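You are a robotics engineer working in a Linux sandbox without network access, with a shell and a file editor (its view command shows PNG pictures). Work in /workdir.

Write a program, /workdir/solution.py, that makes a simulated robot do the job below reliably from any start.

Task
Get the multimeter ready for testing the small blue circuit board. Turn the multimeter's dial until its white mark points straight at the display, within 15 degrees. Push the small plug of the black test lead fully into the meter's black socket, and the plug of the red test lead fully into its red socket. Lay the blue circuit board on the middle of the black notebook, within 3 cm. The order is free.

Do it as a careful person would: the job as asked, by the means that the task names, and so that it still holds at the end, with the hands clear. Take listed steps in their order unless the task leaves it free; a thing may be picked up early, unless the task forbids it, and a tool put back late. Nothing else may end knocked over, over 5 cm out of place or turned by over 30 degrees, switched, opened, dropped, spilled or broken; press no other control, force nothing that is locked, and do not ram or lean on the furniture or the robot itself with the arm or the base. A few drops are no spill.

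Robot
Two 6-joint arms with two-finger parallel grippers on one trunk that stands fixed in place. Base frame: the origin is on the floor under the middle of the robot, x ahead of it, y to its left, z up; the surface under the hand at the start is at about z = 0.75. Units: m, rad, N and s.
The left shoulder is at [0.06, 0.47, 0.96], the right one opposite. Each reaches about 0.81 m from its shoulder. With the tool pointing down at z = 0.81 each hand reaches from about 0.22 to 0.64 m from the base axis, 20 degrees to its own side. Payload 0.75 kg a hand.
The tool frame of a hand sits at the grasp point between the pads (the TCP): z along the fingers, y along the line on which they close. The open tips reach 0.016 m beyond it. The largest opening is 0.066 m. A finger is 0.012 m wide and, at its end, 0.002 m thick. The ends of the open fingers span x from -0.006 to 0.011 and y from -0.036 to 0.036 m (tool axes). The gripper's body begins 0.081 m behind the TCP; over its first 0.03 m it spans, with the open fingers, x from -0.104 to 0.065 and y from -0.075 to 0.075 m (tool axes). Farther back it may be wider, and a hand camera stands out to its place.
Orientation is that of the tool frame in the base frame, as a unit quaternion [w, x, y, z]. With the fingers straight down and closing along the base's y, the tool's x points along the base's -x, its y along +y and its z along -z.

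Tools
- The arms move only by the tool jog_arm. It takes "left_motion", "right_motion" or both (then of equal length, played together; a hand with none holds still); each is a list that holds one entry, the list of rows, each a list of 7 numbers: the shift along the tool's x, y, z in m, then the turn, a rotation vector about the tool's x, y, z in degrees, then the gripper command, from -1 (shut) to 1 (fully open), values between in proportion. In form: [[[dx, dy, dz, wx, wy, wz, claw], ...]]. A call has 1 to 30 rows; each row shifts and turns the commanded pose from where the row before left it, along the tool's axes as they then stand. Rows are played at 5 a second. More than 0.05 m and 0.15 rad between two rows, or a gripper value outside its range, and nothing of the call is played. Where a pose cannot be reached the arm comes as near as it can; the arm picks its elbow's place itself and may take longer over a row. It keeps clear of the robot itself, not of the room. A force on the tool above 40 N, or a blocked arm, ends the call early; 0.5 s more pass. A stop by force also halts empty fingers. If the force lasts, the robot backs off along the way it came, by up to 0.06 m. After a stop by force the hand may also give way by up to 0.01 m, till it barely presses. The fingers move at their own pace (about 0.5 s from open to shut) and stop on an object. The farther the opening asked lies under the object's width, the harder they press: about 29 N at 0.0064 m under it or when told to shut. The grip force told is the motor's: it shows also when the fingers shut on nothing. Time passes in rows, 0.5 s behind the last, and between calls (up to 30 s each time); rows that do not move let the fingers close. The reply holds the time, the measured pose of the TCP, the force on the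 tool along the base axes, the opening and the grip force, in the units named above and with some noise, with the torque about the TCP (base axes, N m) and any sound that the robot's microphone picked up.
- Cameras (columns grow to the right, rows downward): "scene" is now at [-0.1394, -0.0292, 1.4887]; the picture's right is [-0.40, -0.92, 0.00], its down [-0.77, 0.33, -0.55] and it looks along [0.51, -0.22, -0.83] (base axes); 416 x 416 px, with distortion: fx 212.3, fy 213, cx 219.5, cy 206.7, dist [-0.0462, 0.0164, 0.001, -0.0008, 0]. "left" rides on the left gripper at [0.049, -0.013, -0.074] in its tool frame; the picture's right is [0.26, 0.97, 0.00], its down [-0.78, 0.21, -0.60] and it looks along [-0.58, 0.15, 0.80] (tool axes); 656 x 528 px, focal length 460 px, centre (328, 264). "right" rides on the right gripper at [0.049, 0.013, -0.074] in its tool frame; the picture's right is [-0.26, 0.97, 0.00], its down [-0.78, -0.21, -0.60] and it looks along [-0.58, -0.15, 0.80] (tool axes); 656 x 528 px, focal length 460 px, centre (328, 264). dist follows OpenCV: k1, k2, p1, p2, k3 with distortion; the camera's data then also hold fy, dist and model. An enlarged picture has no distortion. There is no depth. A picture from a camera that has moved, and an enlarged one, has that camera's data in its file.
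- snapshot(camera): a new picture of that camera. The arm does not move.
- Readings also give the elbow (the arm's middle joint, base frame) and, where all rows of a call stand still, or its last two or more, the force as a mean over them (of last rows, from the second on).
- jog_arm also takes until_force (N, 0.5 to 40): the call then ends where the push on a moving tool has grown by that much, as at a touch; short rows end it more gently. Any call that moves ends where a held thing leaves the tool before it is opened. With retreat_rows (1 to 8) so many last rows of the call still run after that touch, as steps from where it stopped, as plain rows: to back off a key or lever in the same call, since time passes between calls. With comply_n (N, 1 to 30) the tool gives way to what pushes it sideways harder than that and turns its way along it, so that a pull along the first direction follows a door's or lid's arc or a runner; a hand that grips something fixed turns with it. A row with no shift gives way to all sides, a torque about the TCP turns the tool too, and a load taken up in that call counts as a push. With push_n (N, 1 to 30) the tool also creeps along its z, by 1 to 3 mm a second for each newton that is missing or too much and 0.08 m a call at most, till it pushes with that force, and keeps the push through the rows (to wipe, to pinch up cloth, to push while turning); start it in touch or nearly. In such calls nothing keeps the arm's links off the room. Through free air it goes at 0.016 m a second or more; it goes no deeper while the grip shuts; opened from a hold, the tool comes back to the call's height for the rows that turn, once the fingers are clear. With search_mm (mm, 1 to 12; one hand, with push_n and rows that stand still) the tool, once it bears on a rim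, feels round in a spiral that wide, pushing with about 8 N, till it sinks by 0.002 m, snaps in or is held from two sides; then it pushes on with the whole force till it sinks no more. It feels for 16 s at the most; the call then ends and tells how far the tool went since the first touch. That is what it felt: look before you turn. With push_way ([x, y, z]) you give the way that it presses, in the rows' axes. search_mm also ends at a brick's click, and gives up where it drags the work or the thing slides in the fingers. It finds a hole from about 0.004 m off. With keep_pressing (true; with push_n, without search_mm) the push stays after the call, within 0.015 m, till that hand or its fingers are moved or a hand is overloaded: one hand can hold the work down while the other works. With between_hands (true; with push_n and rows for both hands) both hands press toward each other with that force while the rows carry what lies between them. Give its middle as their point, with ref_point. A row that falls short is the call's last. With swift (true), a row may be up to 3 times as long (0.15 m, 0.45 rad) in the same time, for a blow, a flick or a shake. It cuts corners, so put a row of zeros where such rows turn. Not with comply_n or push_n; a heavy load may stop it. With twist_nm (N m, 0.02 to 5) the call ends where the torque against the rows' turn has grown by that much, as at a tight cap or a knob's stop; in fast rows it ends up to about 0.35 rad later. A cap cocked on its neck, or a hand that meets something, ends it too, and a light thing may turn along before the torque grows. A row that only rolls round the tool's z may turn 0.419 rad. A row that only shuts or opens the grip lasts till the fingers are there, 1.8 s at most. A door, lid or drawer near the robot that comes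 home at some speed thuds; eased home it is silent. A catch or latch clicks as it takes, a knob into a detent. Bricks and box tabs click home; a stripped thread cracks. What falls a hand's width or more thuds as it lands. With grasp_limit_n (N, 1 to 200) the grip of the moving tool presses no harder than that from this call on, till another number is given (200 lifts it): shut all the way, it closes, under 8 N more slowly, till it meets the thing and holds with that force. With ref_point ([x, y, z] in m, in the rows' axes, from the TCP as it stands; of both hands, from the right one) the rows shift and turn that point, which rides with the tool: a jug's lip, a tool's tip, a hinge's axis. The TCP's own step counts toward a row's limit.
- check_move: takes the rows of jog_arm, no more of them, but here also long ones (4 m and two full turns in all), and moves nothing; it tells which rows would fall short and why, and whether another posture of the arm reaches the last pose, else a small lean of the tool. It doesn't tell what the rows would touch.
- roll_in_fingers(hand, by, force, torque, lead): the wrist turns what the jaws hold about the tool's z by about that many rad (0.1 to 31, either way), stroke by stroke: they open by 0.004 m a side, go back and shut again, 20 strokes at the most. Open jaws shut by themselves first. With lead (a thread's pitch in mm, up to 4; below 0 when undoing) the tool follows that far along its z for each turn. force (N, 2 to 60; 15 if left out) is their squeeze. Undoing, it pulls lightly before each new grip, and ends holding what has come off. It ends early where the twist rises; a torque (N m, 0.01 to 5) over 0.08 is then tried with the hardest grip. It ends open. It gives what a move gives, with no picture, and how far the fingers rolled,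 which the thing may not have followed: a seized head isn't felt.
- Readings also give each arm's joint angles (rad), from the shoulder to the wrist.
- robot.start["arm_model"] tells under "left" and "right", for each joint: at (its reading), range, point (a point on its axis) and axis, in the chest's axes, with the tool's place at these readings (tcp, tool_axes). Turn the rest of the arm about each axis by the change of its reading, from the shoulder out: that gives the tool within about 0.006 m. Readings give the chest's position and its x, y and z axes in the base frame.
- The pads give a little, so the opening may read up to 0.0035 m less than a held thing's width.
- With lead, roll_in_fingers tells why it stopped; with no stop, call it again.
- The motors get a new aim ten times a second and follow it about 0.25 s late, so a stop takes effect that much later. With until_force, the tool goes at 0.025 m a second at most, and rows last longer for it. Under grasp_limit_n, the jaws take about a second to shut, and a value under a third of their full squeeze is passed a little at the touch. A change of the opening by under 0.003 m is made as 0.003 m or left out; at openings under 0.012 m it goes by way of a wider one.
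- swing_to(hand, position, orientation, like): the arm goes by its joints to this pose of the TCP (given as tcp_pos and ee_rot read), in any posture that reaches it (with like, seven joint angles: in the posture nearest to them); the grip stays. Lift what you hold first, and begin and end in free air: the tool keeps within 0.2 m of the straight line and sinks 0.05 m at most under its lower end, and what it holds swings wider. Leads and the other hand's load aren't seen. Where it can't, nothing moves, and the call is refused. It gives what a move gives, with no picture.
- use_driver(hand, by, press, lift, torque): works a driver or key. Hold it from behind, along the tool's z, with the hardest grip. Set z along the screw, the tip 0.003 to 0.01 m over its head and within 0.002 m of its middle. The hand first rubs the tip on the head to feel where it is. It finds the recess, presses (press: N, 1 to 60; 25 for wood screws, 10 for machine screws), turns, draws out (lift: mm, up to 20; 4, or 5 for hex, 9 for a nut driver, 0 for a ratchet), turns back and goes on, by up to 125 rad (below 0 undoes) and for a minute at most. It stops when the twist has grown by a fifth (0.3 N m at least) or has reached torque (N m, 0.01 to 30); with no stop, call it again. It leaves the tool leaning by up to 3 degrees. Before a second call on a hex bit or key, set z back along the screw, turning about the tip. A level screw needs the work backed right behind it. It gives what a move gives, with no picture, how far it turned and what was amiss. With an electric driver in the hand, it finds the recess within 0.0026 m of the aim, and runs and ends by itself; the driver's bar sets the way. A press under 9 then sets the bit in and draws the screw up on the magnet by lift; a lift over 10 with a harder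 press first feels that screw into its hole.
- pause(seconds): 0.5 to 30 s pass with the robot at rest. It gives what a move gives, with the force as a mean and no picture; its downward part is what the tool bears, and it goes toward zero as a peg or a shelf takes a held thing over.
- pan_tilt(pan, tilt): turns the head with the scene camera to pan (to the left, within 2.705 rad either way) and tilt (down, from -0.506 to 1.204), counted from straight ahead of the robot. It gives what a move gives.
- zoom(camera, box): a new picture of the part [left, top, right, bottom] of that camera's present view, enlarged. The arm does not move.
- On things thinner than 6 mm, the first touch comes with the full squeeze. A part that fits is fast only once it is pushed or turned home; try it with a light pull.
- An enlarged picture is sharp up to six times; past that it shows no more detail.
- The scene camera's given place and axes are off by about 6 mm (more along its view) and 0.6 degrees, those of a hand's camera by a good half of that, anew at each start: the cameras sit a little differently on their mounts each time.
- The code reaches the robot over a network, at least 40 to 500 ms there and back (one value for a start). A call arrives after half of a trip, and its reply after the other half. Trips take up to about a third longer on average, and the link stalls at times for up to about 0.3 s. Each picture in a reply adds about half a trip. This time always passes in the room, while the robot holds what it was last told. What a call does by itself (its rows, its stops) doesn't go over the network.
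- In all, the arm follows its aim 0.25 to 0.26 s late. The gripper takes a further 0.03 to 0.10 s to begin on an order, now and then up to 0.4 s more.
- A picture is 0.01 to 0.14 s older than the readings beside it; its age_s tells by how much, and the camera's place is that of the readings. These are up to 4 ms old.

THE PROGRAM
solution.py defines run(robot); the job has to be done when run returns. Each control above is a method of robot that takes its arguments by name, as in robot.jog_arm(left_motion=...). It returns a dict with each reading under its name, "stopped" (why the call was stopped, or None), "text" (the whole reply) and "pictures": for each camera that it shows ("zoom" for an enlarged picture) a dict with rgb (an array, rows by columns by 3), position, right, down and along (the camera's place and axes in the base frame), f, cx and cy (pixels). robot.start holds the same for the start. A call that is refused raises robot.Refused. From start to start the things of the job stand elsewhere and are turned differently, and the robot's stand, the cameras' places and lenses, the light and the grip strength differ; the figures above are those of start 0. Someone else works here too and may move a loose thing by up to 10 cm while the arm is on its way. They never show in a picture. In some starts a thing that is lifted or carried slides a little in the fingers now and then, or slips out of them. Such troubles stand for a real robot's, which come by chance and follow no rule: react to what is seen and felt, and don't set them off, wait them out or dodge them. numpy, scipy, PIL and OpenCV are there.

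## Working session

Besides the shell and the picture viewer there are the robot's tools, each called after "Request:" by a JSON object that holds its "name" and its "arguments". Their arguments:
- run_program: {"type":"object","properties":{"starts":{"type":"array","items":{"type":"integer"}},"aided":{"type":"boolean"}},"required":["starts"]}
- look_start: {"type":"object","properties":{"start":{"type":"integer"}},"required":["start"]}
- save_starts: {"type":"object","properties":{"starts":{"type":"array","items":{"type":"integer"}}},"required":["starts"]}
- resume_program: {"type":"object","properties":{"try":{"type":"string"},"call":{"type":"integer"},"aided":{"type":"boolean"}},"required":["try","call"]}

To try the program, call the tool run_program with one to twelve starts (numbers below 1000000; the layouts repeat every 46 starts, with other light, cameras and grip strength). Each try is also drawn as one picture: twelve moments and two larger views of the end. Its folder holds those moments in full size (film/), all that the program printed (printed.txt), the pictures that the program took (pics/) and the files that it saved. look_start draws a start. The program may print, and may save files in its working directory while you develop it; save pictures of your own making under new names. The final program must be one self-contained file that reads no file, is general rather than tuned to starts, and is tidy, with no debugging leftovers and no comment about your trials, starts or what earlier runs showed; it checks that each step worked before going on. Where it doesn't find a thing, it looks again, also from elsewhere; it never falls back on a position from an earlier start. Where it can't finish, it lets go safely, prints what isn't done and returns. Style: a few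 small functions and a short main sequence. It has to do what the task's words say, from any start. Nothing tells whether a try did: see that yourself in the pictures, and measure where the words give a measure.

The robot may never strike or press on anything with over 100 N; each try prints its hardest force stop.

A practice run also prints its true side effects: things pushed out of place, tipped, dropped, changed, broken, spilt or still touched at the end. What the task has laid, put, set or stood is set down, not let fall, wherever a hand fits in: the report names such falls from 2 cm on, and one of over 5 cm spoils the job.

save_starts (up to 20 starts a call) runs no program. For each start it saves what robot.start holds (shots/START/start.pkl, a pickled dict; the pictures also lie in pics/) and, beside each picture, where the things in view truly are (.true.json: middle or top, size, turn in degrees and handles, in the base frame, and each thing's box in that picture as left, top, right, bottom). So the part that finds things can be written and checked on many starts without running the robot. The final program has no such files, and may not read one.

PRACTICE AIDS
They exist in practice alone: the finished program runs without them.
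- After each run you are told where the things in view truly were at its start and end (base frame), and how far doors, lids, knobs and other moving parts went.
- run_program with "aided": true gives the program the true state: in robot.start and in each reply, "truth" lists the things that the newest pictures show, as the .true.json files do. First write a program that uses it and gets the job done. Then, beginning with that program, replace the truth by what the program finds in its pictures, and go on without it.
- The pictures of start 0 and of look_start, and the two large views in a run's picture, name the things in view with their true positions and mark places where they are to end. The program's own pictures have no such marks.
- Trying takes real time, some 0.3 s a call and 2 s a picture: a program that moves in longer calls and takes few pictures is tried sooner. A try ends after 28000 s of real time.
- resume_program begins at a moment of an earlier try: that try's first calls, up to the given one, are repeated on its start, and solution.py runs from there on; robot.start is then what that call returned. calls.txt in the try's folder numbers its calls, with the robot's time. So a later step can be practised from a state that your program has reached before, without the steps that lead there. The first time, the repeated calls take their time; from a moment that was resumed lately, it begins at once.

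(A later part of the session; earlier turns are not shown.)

```bash
cd /workdir && sed -n 79,100p runs/060_start4/log.txt | grep -v keep | cut -c1-150; echo; sed -n 337,400p runs/060_start12/log.txt | grep -v "glide\|nudge" | cut -c1-130 | head -44; grep -n "keep" runs/060_start12/log.txt | sed -n '/^25[0-9]/p;/^3[12][0-9]/p' | tr '\n' ' '
```

```text
   glide [-1.7  0.  -0.4] [-0.  10.7 -7.1  0.5  3.  -5.3]
   nudge [ 1.7 -0.   0.4] [-0.4 -0.4 -0.4] [-0.4  7.6 -0.6  0.1 -5.9 -8.7]
plug shut None [437.3  94.4 769. ] yaw 95.8 z [ 0.029 -0.207 -0.978] [-6.6  5.2  2.2] [-0.16, -0.19, 0.04] 0.006 31.3 []
  travel left 0.81 [318.9   9.2 831.4] yaw 159.0 z [-0.199 -0.751 -0.63 ]
  travel right 0.81 [328.9 -84.3 892.3] yaw -15.2 z [-0.033  0.715 -0.698]
  travel right 0.81 [326.7 -36.4 845.5] yaw -15.2 z [-0.033  0.715 -0.698]
see plug red 1.9 [338.1 -14.2 806.8] yaw 135.5 z [-0.368 -0.531  0.763] -40
   glide [1.7 0.9 2.9] [ -4.4 -23.7   5.7  -2.6  10.4  -1.4]
  travel right 0.81 [ 250. -320. 1000.] yaw -135.0 z [ 0.  0. -1.]
TROUBLE a place is out of the right arm's reach 
  travel left 0.81 [436.4  95.2 784. ] yaw 96.3 z [ 0.023 -0.202 -0.979]
   glide [ 0.8 -1.1  0.1] [-0.6  8.   5.1 -2.5 -5.4  0.9]
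   glide [ 0.2  0.1 -1.7] [ -3.7 -32.8   4.1  -1.7  -1.   -4.5]
   glide [-3.2 -2.   1.8] [ -2.8 -10.1 -12.1   0.3   7.2 -14.5]
  travel left 0.95 [ 250.  320. 1000.] yaw 135.0 z [ 0. -0. -1.]
  travel right 0.81 [ 250. -320. 1000.] yaw -135.0 z [ 0.  0. -1.]
meter 0.52 [298.5  35.3 776. ] yaw -85.0 z [0. 0. 1.] [(array([0.4 , 0.26]), array([0.89, 0.58]))]
  travel right 0.81 [299.8 -31.9 851.1] yaw -119.9 z [ 0.087  0.151 -0.985]
see plug red 0.09 [361.8  28.3 751.3] yaw 102.9 z [0.345 0.094 0.934] 21

see held 1.62 [ 0.3  0.  -0.2  0.3  0.1  3.1] 0.0073
keep 74 held
sight 23 [446.7   2.7 775.3] yaw -1.1 z [ 0.012 -0.003  1.   ]
keep 75 sight
see held 1.1 [-0.5 -0.3  0.3 -0.7 -0.3  3. ] 0.0073
keep 76 held
glimpse 23 29 [ 0.2 -0.1 -0.1  0.1 -0.  -0. ]
keep 77 sight
  over [-2.1 -1.1 10.8 -0.2  0.1 -0.1]
see held 1.29 [ 0.8  0.1 -0.3 -0.3 -0.5  2.4] 0.0073
keep 78 held
glimpse 23 30 [-0.9  1.5  0.1  0.   0.  -0. ]
keep 79 sight
  over [ 1.5 -0.3  4.3 -0.2 -0.7 -0. ]
  press 6 [ 0.5  2.  -1.1] [ 13.4 -15.7  10.4] False
  press 10 [ 0.8  5.1 -1.6] [ 16.  -18.1  13.9] False
PUSH left 0.024 10 False
glimpse 0 30 [ 0. -0.  0.  0.  0.  0.]
keep 80 sight
see held 1.3 [ 0.7 -0.1  0.7 -1.4 -1.8  1.1] 0.0073
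keep 81 held
glimpse 0 29 [ 0. -0.  0.  0.  0.  0.]
keep 82 sight
  over [ 1.1 -0.4 12.1 -0.4 -2.1 -0. ]
see held 1.43 [ 0.   0.1 -0.  -1.  -0.1  1. ] 0.0073
keep 83 held
glimpse 0 29 [ 0. -0.  0.  0.  0.  0.]
keep 84 sight
  over [ 0.4 -0.4  5.5  0.2 -0.2 -0.3]
BLIND
  press 6 [ 0.5  0.8 -1. ] [ 13.5 -15.7   8.5] False
  press 10 [ 0.5  2.6 -1.4] [-6.   2.1 12.1] False
  press 14 [ 0.4  2.5 -1.4] [ 18.8 -13.3  16.5] False
  press 18 [-4.8 -0.4 -1.8] [ 5.5  3.3 18.7] False
  press 22 [43.6 40.5 -6.2] [-5.  -1.8 23.4] False
PUSH left 0.02 22 False
glimpse 23 30 [-0.2 10.4  4.8 -3.4  0.3 -1.1]
keep 85 sight
TROUBLE the plug is not in the fingers 
  travel left 0.81 [ 250.  320. 1000.] yaw 135.0 z [ 0. -0. -1.]
  travel right 0.81 [ 250. -320. 1000.] yaw -135.0 z [ 0.  0. -1.]
keep 86 survey
251:keep 58 stood 255:keep 59 plug 310:keep 67 plug 314:keep 68 plug 319:keep 69 stood 323:keep 70 plug 327:keep 71 plug 
```

```bash
cd /workdir && ls && wc -l dev/*.py main.py xlib.py && cat mk.sh && cat main.py && cat dev/lead.py
```

```text
__pycache__
a1.py
a10.py
a11.py
a12.py
a13.py
a14.py
a15.py
a16.py
a17.py
a18.py
a19.py
a2.py
a20.py
a21.py
a22.py
a23.py
a24.py
a25.py
a3.py
a30.py
a31.py
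a32.py
a33.py
a34.py
a35.py
a36.py
a37.py
a38.py
a39.py
a4.py
a40.py
a41.py
a42.py
a43.py
a44.py
a45.py
a46.py
a47.py
a48.py
a5.py
a50.py
a51.py
a52.py
a53.py
a6.py
a60.py
a61.py
a62.py
a63.py
a64.py
a65.py
a66.py
a7.py
a70.py
a71.py
a72.py
a73.py
a8.py
a80.py
a9.py
boards.pkl
boardset.pkl
dev
dev_025
dev_026
dev_029
dev_031
dev_036
dev_041
dev_043
dev_044
dev_050
dev_053
dev_059
dr.py
ds.py
ed.py
jl.py
mk.sh
mont.py
pics
plugres.pkl
plugres0.pkl
ps.py
res63_0.pkl
res63_1.pkl
runs
shots
solution.py
start0
summ.py
t1.py
t2.py
tm.py
tr.py
vl.py
vw.py
vw2.py
vw3.py
   324 dev/arm.py
    93 dev/arm0.py
   163 dev/arm1.py
   199 dev/arm2.py
    34 dev/base.py
   189 dev/bench.py
   169 dev/board.py
    16 dev/dbg.py
    44 dev/dial.py
    22 dev/e10.py
    15 dev/e11.py
    43 dev/e12.py
    16 dev/e13.py
     6 dev/e14.py
     9 dev/e15.py
    15 dev/e16.py
    17 dev/e17.py
    25 dev/e18.py
    30 dev/e19.py
    28 dev/e2.py
    16 dev/e20.py
    25 dev/e21.py
     8 dev/e22.py
    31 dev/e23.py
    29 dev/e24.py
    24 dev/e3.py
    32 dev/e4.py
    83 dev/e5.py
    31 dev/e6.py
    25 dev/e7.py
    15 dev/e8.py
    23 dev/e9.py
   130 dev/geo.py
    84 dev/held.py
    23 dev/kin.py
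   376 dev/lead.py
    40 dev/main.py
   147 dev/meter.py
    20 dev/off.py
    59 dev/plug.py
    46 dev/plug0.py
    97 dev/shape.py
    34 dev/xlib.py
  2855 totalwc: main.py: No such file or directory
wc: xlib.py: No such file or directory
```

```bash
cd /workdir && cat mk.sh && cat dev/main.py dev/xlib.py dev/dbg.py && cat dev/lead.py
```

```text
#!/bin/bash
cd /workdir/dev; cat geo.py dbg.py meter.py shape.py plug.py held.py arm.py bench.py dial.py board.py lead.py "$@" > ../solution.py; python3 -m py_compile ../solution.py


def attempt(bench, step, *details):
    """The result of a step. After trouble of any kind there is none: the hands let go safely."""
    try:
        if bench.in_doubt:
            bench.find_meter()
        return step(bench, *details)
    except Exception as trouble:
        print(f"Trouble: {trouble}.")
        trace("TROUBLE", trouble, "" if isinstance(trouble, Trouble) else "BUG " + __import__("traceback").format_exc())
        bench.let_go()
        return None


def persist(bench, step, *details):
    """Repeats a step till it sees its work done, and tells whether it did."""
    for bench.tries in range(8):
        if attempt(bench, step, *details):
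            return True
    return False


def run(robot):
    bench = Bench(robot)
    persist(bench, turn_dial)
    persist(bench, lay_board, True)
    colours = sorted(SOCKETS, key=lambda colour: attempt(bench, precedence, colour) or 1)
    steps = {f"the {colour} plug": (plug_in, colour) for colour in colours}
    steps |= {"the blue board": (lay_board,), "the dial": (turn_dial,)}
    for _ in range(2):
        grips = [arm.gripped_at for arm in bench.arms]
        left = [name for name, step in steps.items() if not persist(bench, *step)]
        if all(arm.gripped_at is grip for arm, grip in zip(bench.arms, grips)):
            break
    for arm in bench.arms:
        with suppress(Trouble):
            bench.park(arm)
    print("Not done: " + ", ".join(left) + "." if left else "All done.")
    print('\n'.join(l[:60] for l in LOG if l.startswith(('PLAN r','PLAN bl','PUSH','STOP','LYING','BLIND','SWING')))[:600])  # dbg


import pickle
from PIL import Image
np.set_printoptions(suppress=True,linewidth=200)
N=[0]
LOG=[]
def trace(*w):
    LOG.append(' '.join(str(x) for x in w));open('log.txt','a').write(LOG[-1]+'\n')
def save(img,tag):
    N[0]+=1;Image.fromarray(np.clip(img,0,255).astype(np.uint8)).save(f'd{N[0]:02d}_{tag}.png')
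TRUTH=[None]
def spy(r):
    TRUTH[0]=r.get('truth');return r
def keep(tag,v,**k):
    N[0]+=1;trace('keep',N[0],tag)
    jpg=cv2.imencode('.jpg',np.clip(v.rgb,0,255).astype(np.uint8),[cv2.IMWRITE_JPEG_QUALITY,96,cv2.IMWRITE_JPEG_SAMPLING_FACTOR,cv2.IMWRITE_JPEG_SAMPLING_FACTOR_444])[1]
    pickle.dump(dict(tag=tag,n_=N[0],jpg=jpg,pose=v.pose,f=v.f,centre=v.centre,truth=TRUTH[0],**k),open('views.pkl','ab'))
def note(tag,**k):
    pickle.dump(dict(tag=tag,n_=N[0],truth=None if tag=='jog' else TRUTH[0],**k),open('notes.pkl','ab'))
def truth(r,name):
    return [t for t in r['truth'] if t['name']==name]
def tell(a,tag):
    r=a.reply
    trace(tag,r['stopped'],show(a.pose),a.force,r[a.name+'_ft_torque'],r[a.name+'_width'],r[a.name+'_gripper_force'],[l for l in r['text'].split('\n') if not l.startswith(('left','right','chest','head','clock','truth'))])
def checkpoint(tag,bench,**k):
    arms=[{n:v for n,v in a.__dict__.items() if n not in('robot','reply','lens')}|{'lensd':a.lens.__dict__} for a in bench.arms]
    pickle.dump((arms,{n:v for n,v in bench.__dict__.items() if n not in('robot','arms','pattern')},bench.pattern.__dict__,k),open(f'ck_{tag}.pkl','wb'));trace('checkpoint',tag,[a.reply.get('clock') for a in bench.arms])
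def restore(robot,path):
    st,b,f,k=pickle.load(open(path,'rb'));bench=Bench.__new__(Bench);bench.__dict__.update(b);bench.robot=robot;bench.arms=[]
    bench.pattern=Face.__new__(Face);bench.pattern.__dict__=f
    for s in st:
        a=Arm.__new__(Arm);a.lens=View.__new__(View);a.lens.__dict__=s.pop('lensd');a.__dict__.update(s);a.robot=robot;a.read(robot.start);bench.arms.append(a)
    return bench,k


def trace(*words):
    print(*words)


def show(pose):
    return f"{np.round(pose[:3, 3] * 1e3, 1)} yaw {heading(pose):.1f} z {np.round(pose[:3, 2], 3)}"


def draw(view, pose, parts, hiders=(), image=None, colour=(0, 255, 0)):
    image = np.ascontiguousarray(np.clip(view.rgb, 0, 255).astype(np.uint8)) if image is None else image
    points, normals = outline(view, pose, parts, hiders)
    for p in view.project(apply(pose, points)):
        cv2.circle(image, np.int32(p * 8), 10, colour, -1, cv2.LINE_AA, 3)
    return image


AWAY = {"red": 90, "black": -90}
MEETING = DESK + 0.065


def roll_of(plug):
    return np.degrees(np.arctan2(plug[2, 1], plug[2, 2]))


def lies(plug):
    return abs(roll_of(plug)) > 55


def as_gripped(plug):
    """The pose in which the plug is held once the fingers have shut: upright, or leaning off the robot's
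    plate where that is near; flat on its side if it lay; as it is if the other hand holds it."""
    roll, pivot = roll_of(plug), frame(7 * MM * UP)
    if plug[2, 3] > MEETING - 0.015:
        return plug
    if lies(plug):
        return level(apply(plug, NECK), heading(plug)) @ turn("x", 90 * np.sign(roll)) @ frame(-NECK)
    lean = np.interp(plug[0, 3] - PLATE_EDGE, [0.02, 0.06], [20, 0]) * plug[1, 0]
    return raised(plug @ pivot @ turn("x", lean - roll) @ inverse(pivot), -4 * MM * abs(plug[2, 1]))


def opening_for(plug):
    return 16 * MM if lies(plug) or plug[2, 3] > COVER else 24 * MM


def body_hold(flip, tilt):
    return frame(6.5 * MM * UP) @ downward(flip, tilt) @ frame(-TIP)


def holds(plug):
    """Costs and tool poses in the plug's frame for taking it across its lead: by its body, or where
    it lies by its sleeve, which leaves the body free for the other hand."""
    for flip, tilt in product((180, 0), (12, 22, 2, -10, 32, -22)):
        if lies(plug):
            yield 0, frame(NECK + [0.014, 0, 0]) @ turn("x", -roll_of(plug)) @ pinch(-4.5 * MM * UP, flip, tilt)
        else:
            yield abs(tilt - 12) / 40 + flip / 900, body_hold(flip, tilt)


def plug_grips(bench, plug):
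    """Costs, arms and those holds on a plug for which there is room."""
    for arm, (cost, grip) in product(bench.arms, holds(plug)):
        pose = plug @ grip
        room = gap(apply(pose, finger_edges(opening_for(plug))), bench.blocks[1:])
        if room > (2 - bench.tries) * MM and all(arm.reaches(backed(pose, way), bench.blocks) for way in (0, 0.033)):
            yield cost + max(1 - room / 0.01, 0) + arm.strain(pose), arm, grip


def carry_cost(bench, arm, plug, place, grip):
    """The cost of taking a plug to a place: least where its lead runs back the way it came."""
    pose = place @ grip
    if not (arm.reaches(pose, bench.blocks) and arm.reaches(raised(pose, 0.025), bench.blocks)):
        return np.inf
    change = np.degrees(arm.joints_for(pose) - arm.solve(plug @ grip)) * arm.sense
    turned = change[0] - change[5] + wrap(heading(place) - heading(plug) - change[0] + change[5])
    trail = apply(inverse(plug), place[:3, 3]) - [0.06, 0, 0]
    return ((turned - np.degrees(np.arctan2(-trail[1], -trail[0]))) / 120) ** 2 + 2 * arm.strain(pose)


def room_beside(other, pose):
    """How near the fingers at a pose come to a seated plug, both in the meter's frame."""
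    tips = apply(pose, np.vstack([finger_edges(width) for width in (8 * MM, 14 * MM)]))
    spine = apply(other, np.linspace([0, 0, 0], [18 * MM, 0, 0], 7))
    return norm((tips[tips[:, 2] < 17 * MM, None] - spine)[..., :2]).min(initial=1) - 4.5 * MM


def seats(bench, arm, colour, plug, grip):
    """Costs and places in the meter's frame for taking the plug to its socket with this grip."""
    for swing in range(-90, 91, 15):
        place = level(SOCKETS[colour], AWAY[colour] + swing)
        room = min([room_beside(other, place @ grip) for other in bench.seated.values()], default=1)
        if room > 0:
            patches = bench.in_sight(arm, bench.meter @ raised(place, 8 * MM) @ grip)
            cost = (swing / 150) ** 2 + max(1 - room / (4 * MM), 0) + max(1 - patches / 20, 0)
            yield cost + carry_cost(bench, arm, plug, bench.meter @ place, grip), place


def plug_plans(bench, colour, plug):
    """Costs, arms, grips and places for taking a standing plug to its socket."""
    return [(cost + onward, arm, grip, place) for cost, arm, grip in plug_grips(bench, plug)
            for onward, place in seats(bench, arm, colour, plug, grip)]


def least(options):
    return min([option[0] for option in options] + [10])


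def stopovers(bench, arm, colour, plug, grip):
    """Costs and poses on the bare desk where the plug can be stood and gripped anew."""
    target = (apply(bench.meter, SOCKETS[colour]) + [0.3, 0, DESK]) / 2
    for place in sorted(bench.free_places(0.02), key=lambda place: norm(place - target))[:56:7]:
        cost, yaw = min((carry_cost(bench, arm, plug, level(place, yaw), grip), yaw) for yaw in range(0, 360, 30))
        if cost < np.inf:
            yield 2 * cost + least(plug_plans(bench, colour, level(place, yaw))) + 3 * norm(place - target), level(place, yaw)


def meetings(bench, giver, colour, lying, hold):
    """Costs, poses in the air and holds with which the other hand can take the plug by its body."""
    taker, side = bench.other(giver), np.sign(roll_of(lying))
    for y, yaw, grip in product((-0.06, 0, 0.06), range(0, 360, 30), (body_hold(0, 22), body_hold(0, 34))):
        plug = level([0.33, y, MEETING], yaw) @ turn("x", 40 * side)
        room = norm(apply(hold, finger_edges(7 * MM))[:, None] - apply(grip, finger_edges(16 * MM))).min()
        if room > 3 * MM and plug[1, 2] * np.sign(taker.shoulder[1]) > 0.3 and giver.reaches(plug @ hold, bench.blocks):
            if all(taker.reaches(backed(plug @ grip, way), bench.blocks) for way in (0, 0.1)):
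                cost = carry_cost(bench, giver, lying, plug, hold) + taker.strain(plug @ grip) - abs(plug[1, 2])
                yield cost + max(2 - room / (3 * MM), 0) + least(seats(bench, taker, colour, plug, grip)), plug, grip


def see_plug(arm, colour, guesses, reach):
    """The pose of a plug that is like one of the guesses, and its score. The guesses come in groups;
    the next one is tried where something like a plug shows, but not quite."""
    middle = apply(guesses[0][0], NECK)
    view = arm.look(middle, norm(apply(arm.pose, arm.lens.pose[:3, 3]) - middle) / (0.03 + 1.5 * reach))
    found = []
    for group in guesses:
        score, plug = search_plug(view, colour, group, reach, arm.fingers)
        found.append((score - 0.25 * (abs(roll_of(plug)) > 20), plug))
        trace("see plug", colour, round(score, 2), show(plug), round(roll_of(plug)))
        if score > 1.3:
            break
    score, plug = max(found, key=lambda entry: entry[0])
    keep("plug", view, P=plug, tool=arm.pose, width=arm.width, colour=colour)
    return score, plug


def see_held(arm, held, parts=PLUG + [PIN]):
    """The plug's pose in the fingers, from the last one."""
    arm.expect(4.5 * MM, 11 * MM, "the plug")
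    view = arm.look(apply(arm.pose, TIP), 2.6)
    near = [arm.fingers[int(arm.lens.pose[1, 3] > 0)]]
    fits, guess = [], arm.pose @ held
    for slid in np.array([0, 1.5, -1.5, 4, -4]) * MM:
        score, plug = fit_plug(view, guess @ frame(slid * UP), parts, near, [0.0015, 0.0007, 0.002, 0.02, 0.1, 0.1])
        fits.append((score - 50 * norm(plug[:3, 3] - guess[:3, 3]), plug))
        if len(fits) >= 3 and max(fit[0] for fit in fits) > 1.1:
            break
    score, plug = max(fits, key=lambda fit: fit[0])
    trace("see held", round(score, 2), np.round(step_to(arm.pose @ held, plug) * [1e3, 1e3, 1e3, 57, 57, 57], 1), arm.width)
    keep("held", view, P=plug, tool=arm.pose, width=arm.width, guess=arm.pose @ held)
    held = inverse(arm.pose) @ plug
    axis, side = held[:3, 2] * [1, 0, 1] / norm(held[::2, 2]), [0, np.sign(held[1, 1]), 0]
    return frame(held[:3, 3], np.column_stack([np.cross(side, axis), side, axis]))


def plug_guesses(bench, colour):
    """Where the plug has been, whatever is like it and could be gripped, and the multimeter's face."""
    yield from reversed(bench.haunts[colour])
    for view, hiders in bench.views():
        for score, guess in sorted(plug_likenesses(view, colour, hiders), key=lambda entry: -entry[0])[:3]:
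            trace("guess", round(score, 2), show(guess))
            if score > 0.6 - 0.06 * bench.tries and any(any(plug_grips(bench, guess @ turned)) for turned in yawed(60, 180)):
                yield guess[:3, 3]
        if bench.haunts[colour]:
            yield from apply(bench.meter, grid((0.012, -0.012, 2), (-0.036, 0.044, 3), (0, 0, 1)))


def find_plug(bench, colour):
    """Looks from near by at wherever the plug may be, till it sees it standing, leaning or lying."""
    tried = [np.zeros(3)]
    for guess in plug_guesses(bench, colour):
        if norm(tried - guess).min() > 0.012 and any(arm.viewpoints(guess, bench.blocks, 0.15, 22) for arm in bench.arms):
            tried.append(guess)
            arm = bench.face(guess, 0.15, 22)
            if guess[2] > COVER:
                bench.see_meter(arm)
            score, plug = see_plug(arm, colour, stances(guess), 0.035 if bench.tries else 0.025)
            if score > max(0.85 - 0.06 * bench.tries, 0.66) and gap(apply(plug, NECK), bench.blocks[1:4]) > 0:
                bench.haunts[colour].append(np.r_[plug[:2, 3], guess[2]])
                return plug
    raise Trouble(f"the {colour} plug was not found")


def grip_plug(bench, arm, colour, plug, grip):
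    """Shuts the fingers on the plug; gives its pose in them."""
    arm.travel(backed(as_gripped(plug) @ grip, 0.033), bench.blocks)
    arm.grip(opening_for(plug))
    for height, reach in [(0.013, 0.02), (0, 0.004)]:
        neck = frame(apply(plug, NECK))
        score, seen = see_plug(arm, colour, [[neck @ turn("z", yaw) @ inverse(neck) @ plug for yaw in (-12, -4, 4, 12)]], reach)
        if score < 0.6 or lies(seen) != lies(plug):
            raise Trouble(f"the {colour} plug is not where it was seen")
        plug = seen
        arm.settle(backed(as_gripped(plug) @ grip, height), 1.4 * MM)
    held = inverse(arm.pose) @ as_gripped(plug)
    held[1, 3] = -held[1, 2] * NECK[2]
    arm.grip(0)
    tell(arm, "plug shut")
    arm.expect(4.5 * MM, 11 * MM, "the plug")
    return held


def stand_plug(bench, arm, place, held):
    arm.travel(raised(place, 0.02) @ inverse(held), bench.blocks, 0.7)
    arm.settle(raised(place, 0.006) @ inverse(held), 2 * MM)
    arm.glide(raised(place, -MM) @ inverse(held))
    tell(arm, "plug stood")
    keep("stood", arm.look(apply(arm.pose, TIP), 2))
    arm.release(16 * MM)
    keep("stood", arm.look())


def push_home(arm, base, socket, most):
    """Presses the held plug down, ever harder and against its drift, till it snaps in or is felt to miss."""
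    rest, offs = np.array([arm.aim] * 2), []
    for force in range(6, most + 1, 4):
        drift = np.sum(np.subtract(offs, offs[:1]).reshape(-1, 3), 0) * [1, 1, 0]
        pressed = arm.snapped or arm.press(base, -force * UP - 1500 * drift, rest)
        offs.append(apply(arm.pose, base) - socket)
        trace("  press", force, np.round(offs[-1] * 1e3, 1), arm.force, arm.snapped)
        beside = len(offs) > 1 and offs[0][2] < 0 and norm(offs[0][:2]) > 1.5 * MM
        if arm.snapped or not pressed or beside or offs[-1][2] < -3 * MM or norm(offs[-1][:2]) > 5 * MM:
            break
    trace("PUSH", arm.name, round(arm.slack(arm.pose), 3), force, arm.snapped)
    arm.play(rest)


def lifts_meter(bench, arm):
    """Tries the held plug with a light pull: where the multimeter comes along, it is home."""
    home = arm.pose
    arm.glide(raised(home, 0.011))
    if bench.glimpse_meter(arm) or bench.pattern.track(arm.look(), arm.pose @ inverse(home) @ bench.meter, STEADY)[1] < 5:
        return False
    trace("LIFTS")
    arm.glide(home)
    return True


def lookouts(bench, arm, pose):
    """Costs and poses near a given one, and turned like it, from which the multimeter shows well."""
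    for shift in grid((-0.045, 0.045, 7), (-0.045, 0.045, 7), (0, 0, 1)):
        if arm.reaches(frame(shift) @ pose, bench.blocks, 0.006):
            yield 4 * norm(shift) + max(1 - bench.in_sight(arm, frame(shift) @ pose) / 32, 0), frame(shift) @ pose


def seat_plug(bench, arm, colour, place, held):
    """Brings the held plug over its socket and pushes it in. Gives its last pose in the fingers."""
    def over(height, shift=0.0):
        return bench.meter @ place @ frame([shift, 0, height]) @ inverse(held)

    arm.travel(*cheapest(lookouts(bench, arm, over(0.028)), "the socket is out of reach"), bench.blocks, 0.7)
    held = see_held(arm, held)
    bench.see_meter(arm)
    arm.glide(over(0.024))
    for shift, most in [(0, 34), (0, 34), (MM, 34), (-MM, 34), (0, 46)]:
        seen = False
        for height in (11 * MM, 6 * MM):
            arm.settle(over(height), 1.5 * MM, held[:3, 3])
            held = see_held(arm, held) if height > 0.01 else see_held(arm, held, PLUG)
            seen |= bench.glimpse_meter(arm)
            off = step_to(bench.meter @ place, arm.pose @ held)
            trace("  over", np.round(off * [1e3, 1e3, 1e3, 57, 57, 57], 1))
            note("over", colour=colour, place=place, meter=bench.meter, plug=arm.pose @ held)
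            arm.snapped |= norm(off[:3]) < 1.5 * MM
            tip = apply(inverse(held), TIP)
            if arm.snapped:
                break
            if not (abs(tip[0]) < 5 * MM and 3 * MM < tip[2] < 12 * MM and arm.reaches(over(0), bench.blocks, 0.004)):
                return held
        else:
            trace("BLIND") if not seen else 0
            arm.settle(over(3.5 * MM, shift), 0.5 * MM, held[:3, 3])
            arm.nudge(held[:3, 3], apply(over(1.0 * MM, shift), held[:3, 3]))
            push_home(arm, held[:3, 3], apply(over(0, shift), held[:3, 3]), most)
        if arm.snapped or lifts_meter(bench, arm):
            bench.seated[colour] = place
            with suppress(Trouble): held = see_held(arm, held, PLUG); bench.glimpse_meter(arm); note("in", colour=colour, place=place, meter=bench.meter, plug=arm.pose @ held)  # dbg
            arm.release(14 * MM)
            break
    return held


def plug_is_in(bench, colour):
    """Whether the plug is seen to stand in its socket as it was pushed in."""
    for choice in range(3):
        arm = bench.face(apply(bench.meter, [0, -0.02, 0]), 0.16, 22, choice=choice)
        bench.see_meter(arm)
        place = bench.meter @ bench.seated[colour]
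        view = arm.look(apply(place, [0, 0, 8 * MM]), 3.5)
        score, plug = fit_plug(view, place, PLUG, arm.fingers, [0.0001, 0.0001, 0.0002, 0.005, 0.005, 0.1])
        trace("SEATED", colour, round(score, 2), np.round(step_to(place, plug) * [1e3, 1e3, 1e3, 57, 57, 57], 1))
        keep("seated", view, P=plug, tool=arm.pose, width=arm.width)
        if score > 0.8:
            return True
    return False


def precedence(bench, colour):
    """Least for the plug to be taken first: one near its socket, where the other lead would come to lie
    on it, or near the desk's edge, where the other lead could sweep it off."""
    plug = find_plug(bench, colour)[:3, 3]
    return norm(plug - apply(bench.meter, SOCKETS[colour])) - 4 * max(PLATE_EDGE + 0.06 - plug[0], 0)


def press_again(bench, colour, plug):
    """Presses home a plug that stands in its socket."""
    arm, grip = cheapest(plug_grips(bench, plug), f"the {colour} plug is out of reach")
    trace("PLAN again", colour)
    bench.take(arm)
    base = grip_plug(bench, arm, colour, plug, grip)[:3, 3]
    bench.seated[colour] = level(SOCKETS[colour], heading(inverse(bench.meter) @ plug))
    push_home(arm, base, apply(arm.pose, base) - 2 * MM * UP, 42)
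    arm.release(14 * MM)


def pick_up(bench, arm, colour, plug, grip):
    bench.take(arm)
    held = grip_plug(bench, arm, colour, plug, grip)
    bench.haunts[colour].append(bench.ground(apply(arm.pose, TIP)))
    arm.rise(0.025)
    return held


def hand_over(bench, colour, lying):
    """One hand lifts a lying plug by its sleeve, the other takes it by its body. Gives that arm and
    the plug's pose in its fingers."""
    options = [(cost + onward, giver, hold, plug, grip) for cost, giver, hold in plug_grips(bench, as_gripped(lying))
               for onward, plug, grip in meetings(bench, giver, colour, as_gripped(lying), hold)]
    giver, hold, plug, grip = cheapest(options, f"the {colour} plug lies out of reach")
    taker = leaver = bench.other(giver)
    trace("PLAN hand", colour, giver.name, round(least(options), 2), "flip", round(heading(hold)), show(plug))
    bench.take(taker)
    held = pick_up(bench, giver, colour, lying, hold)
    bench.haunts[colour].append(bench.ground(plug[:3, 3]))
    giver.travel(plug @ inverse(held), bench.blocks, 0.7)
    giver.expect(4.5 * MM, 11 * MM, "the plug")
    keep("stood", giver.look(apply(giver.pose, TIP), 2))
    taker.travel(backed(giver.pose @ held @ grip, 0.1), bench.blocks)
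    try:
        held, leaver = grip_plug(bench, taker, colour, giver.pose @ held, grip), giver
        keep("stood", View(bench.robot.zoom(camera="scene", box=[168, 110, 268, 210])["pictures"]["zoom"]))
        taker.gripped_at = level(bench.ground(plug[:3, 3]), heading(plug)) @ inverse(held)
    finally:
        leaver.grip(12 * MM)
        leaver.glide(backed(leaver.pose, 0.08))
        bench.park(leaver)
    return taker, held


def carry_plug(bench, colour, seen):
    """Takes the plug to its socket, or else stands it at a better place."""
    if lies(seen):
        arm, held = hand_over(bench, colour, seen)
        places = [seat for seat in seats(bench, arm, colour, arm.pose @ held, inverse(held)) if seat[0] < 10]
        place, = cheapest(places or [(0, None)], "")
    else:
        plans = [plan for plan in plug_plans(bench, colour, as_gripped(seen)) if plan[0] < 3 + bench.tries]
        grips = [(*grip, None) for grip in plug_grips(bench, as_gripped(seen))]
        arm, grip, place = cheapest(plans or grips, f"the {colour} plug is out of reach")
        trace("PLAN", colour, round(min(p[0] for p in plans or grips), 2), arm.name, "flip", round(heading(grip) + 180) % 360, "tilt", round(-np.degrees(np.arcsin(grip[2, 0]))), "swing", None if place is None else round(wrap(heading(place) - AWAY[colour])))
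        held = pick_up(bench, arm, colour, seen, grip)
    try:
        held = see_held(arm, held)
        if place is not None:
            held = seat_plug(bench, arm, colour, place, held)
        if colour not in bench.seated:
            stopover, = cheapest(stopovers(bench, arm, colour, arm.gripped_at @ held, inverse(held)), "there is no room for a plug")
            trace("STOPOVER", show(stopover))
            stand_plug(bench, arm, stopover, held)
    finally:
        bench.haunts[colour].append(bench.ground(apply(arm.pose, TIP)))


def plug_in(bench, colour):
    """True where the plug is seen home in its socket; else does the next thing to get it there."""
    if colour in bench.seated and plug_is_in(bench, colour):
        return True
    plug = find_plug(bench, colour)
    bench.seated.pop(colour, None)
    in_socket = norm((plug[:3, 3] - apply(bench.meter, SOCKETS[colour])) * [1, 1, 0.2]) < 2.5 * MM
    (press_again if in_socket else carry_plug)(bench, colour, plug)
    return False
```

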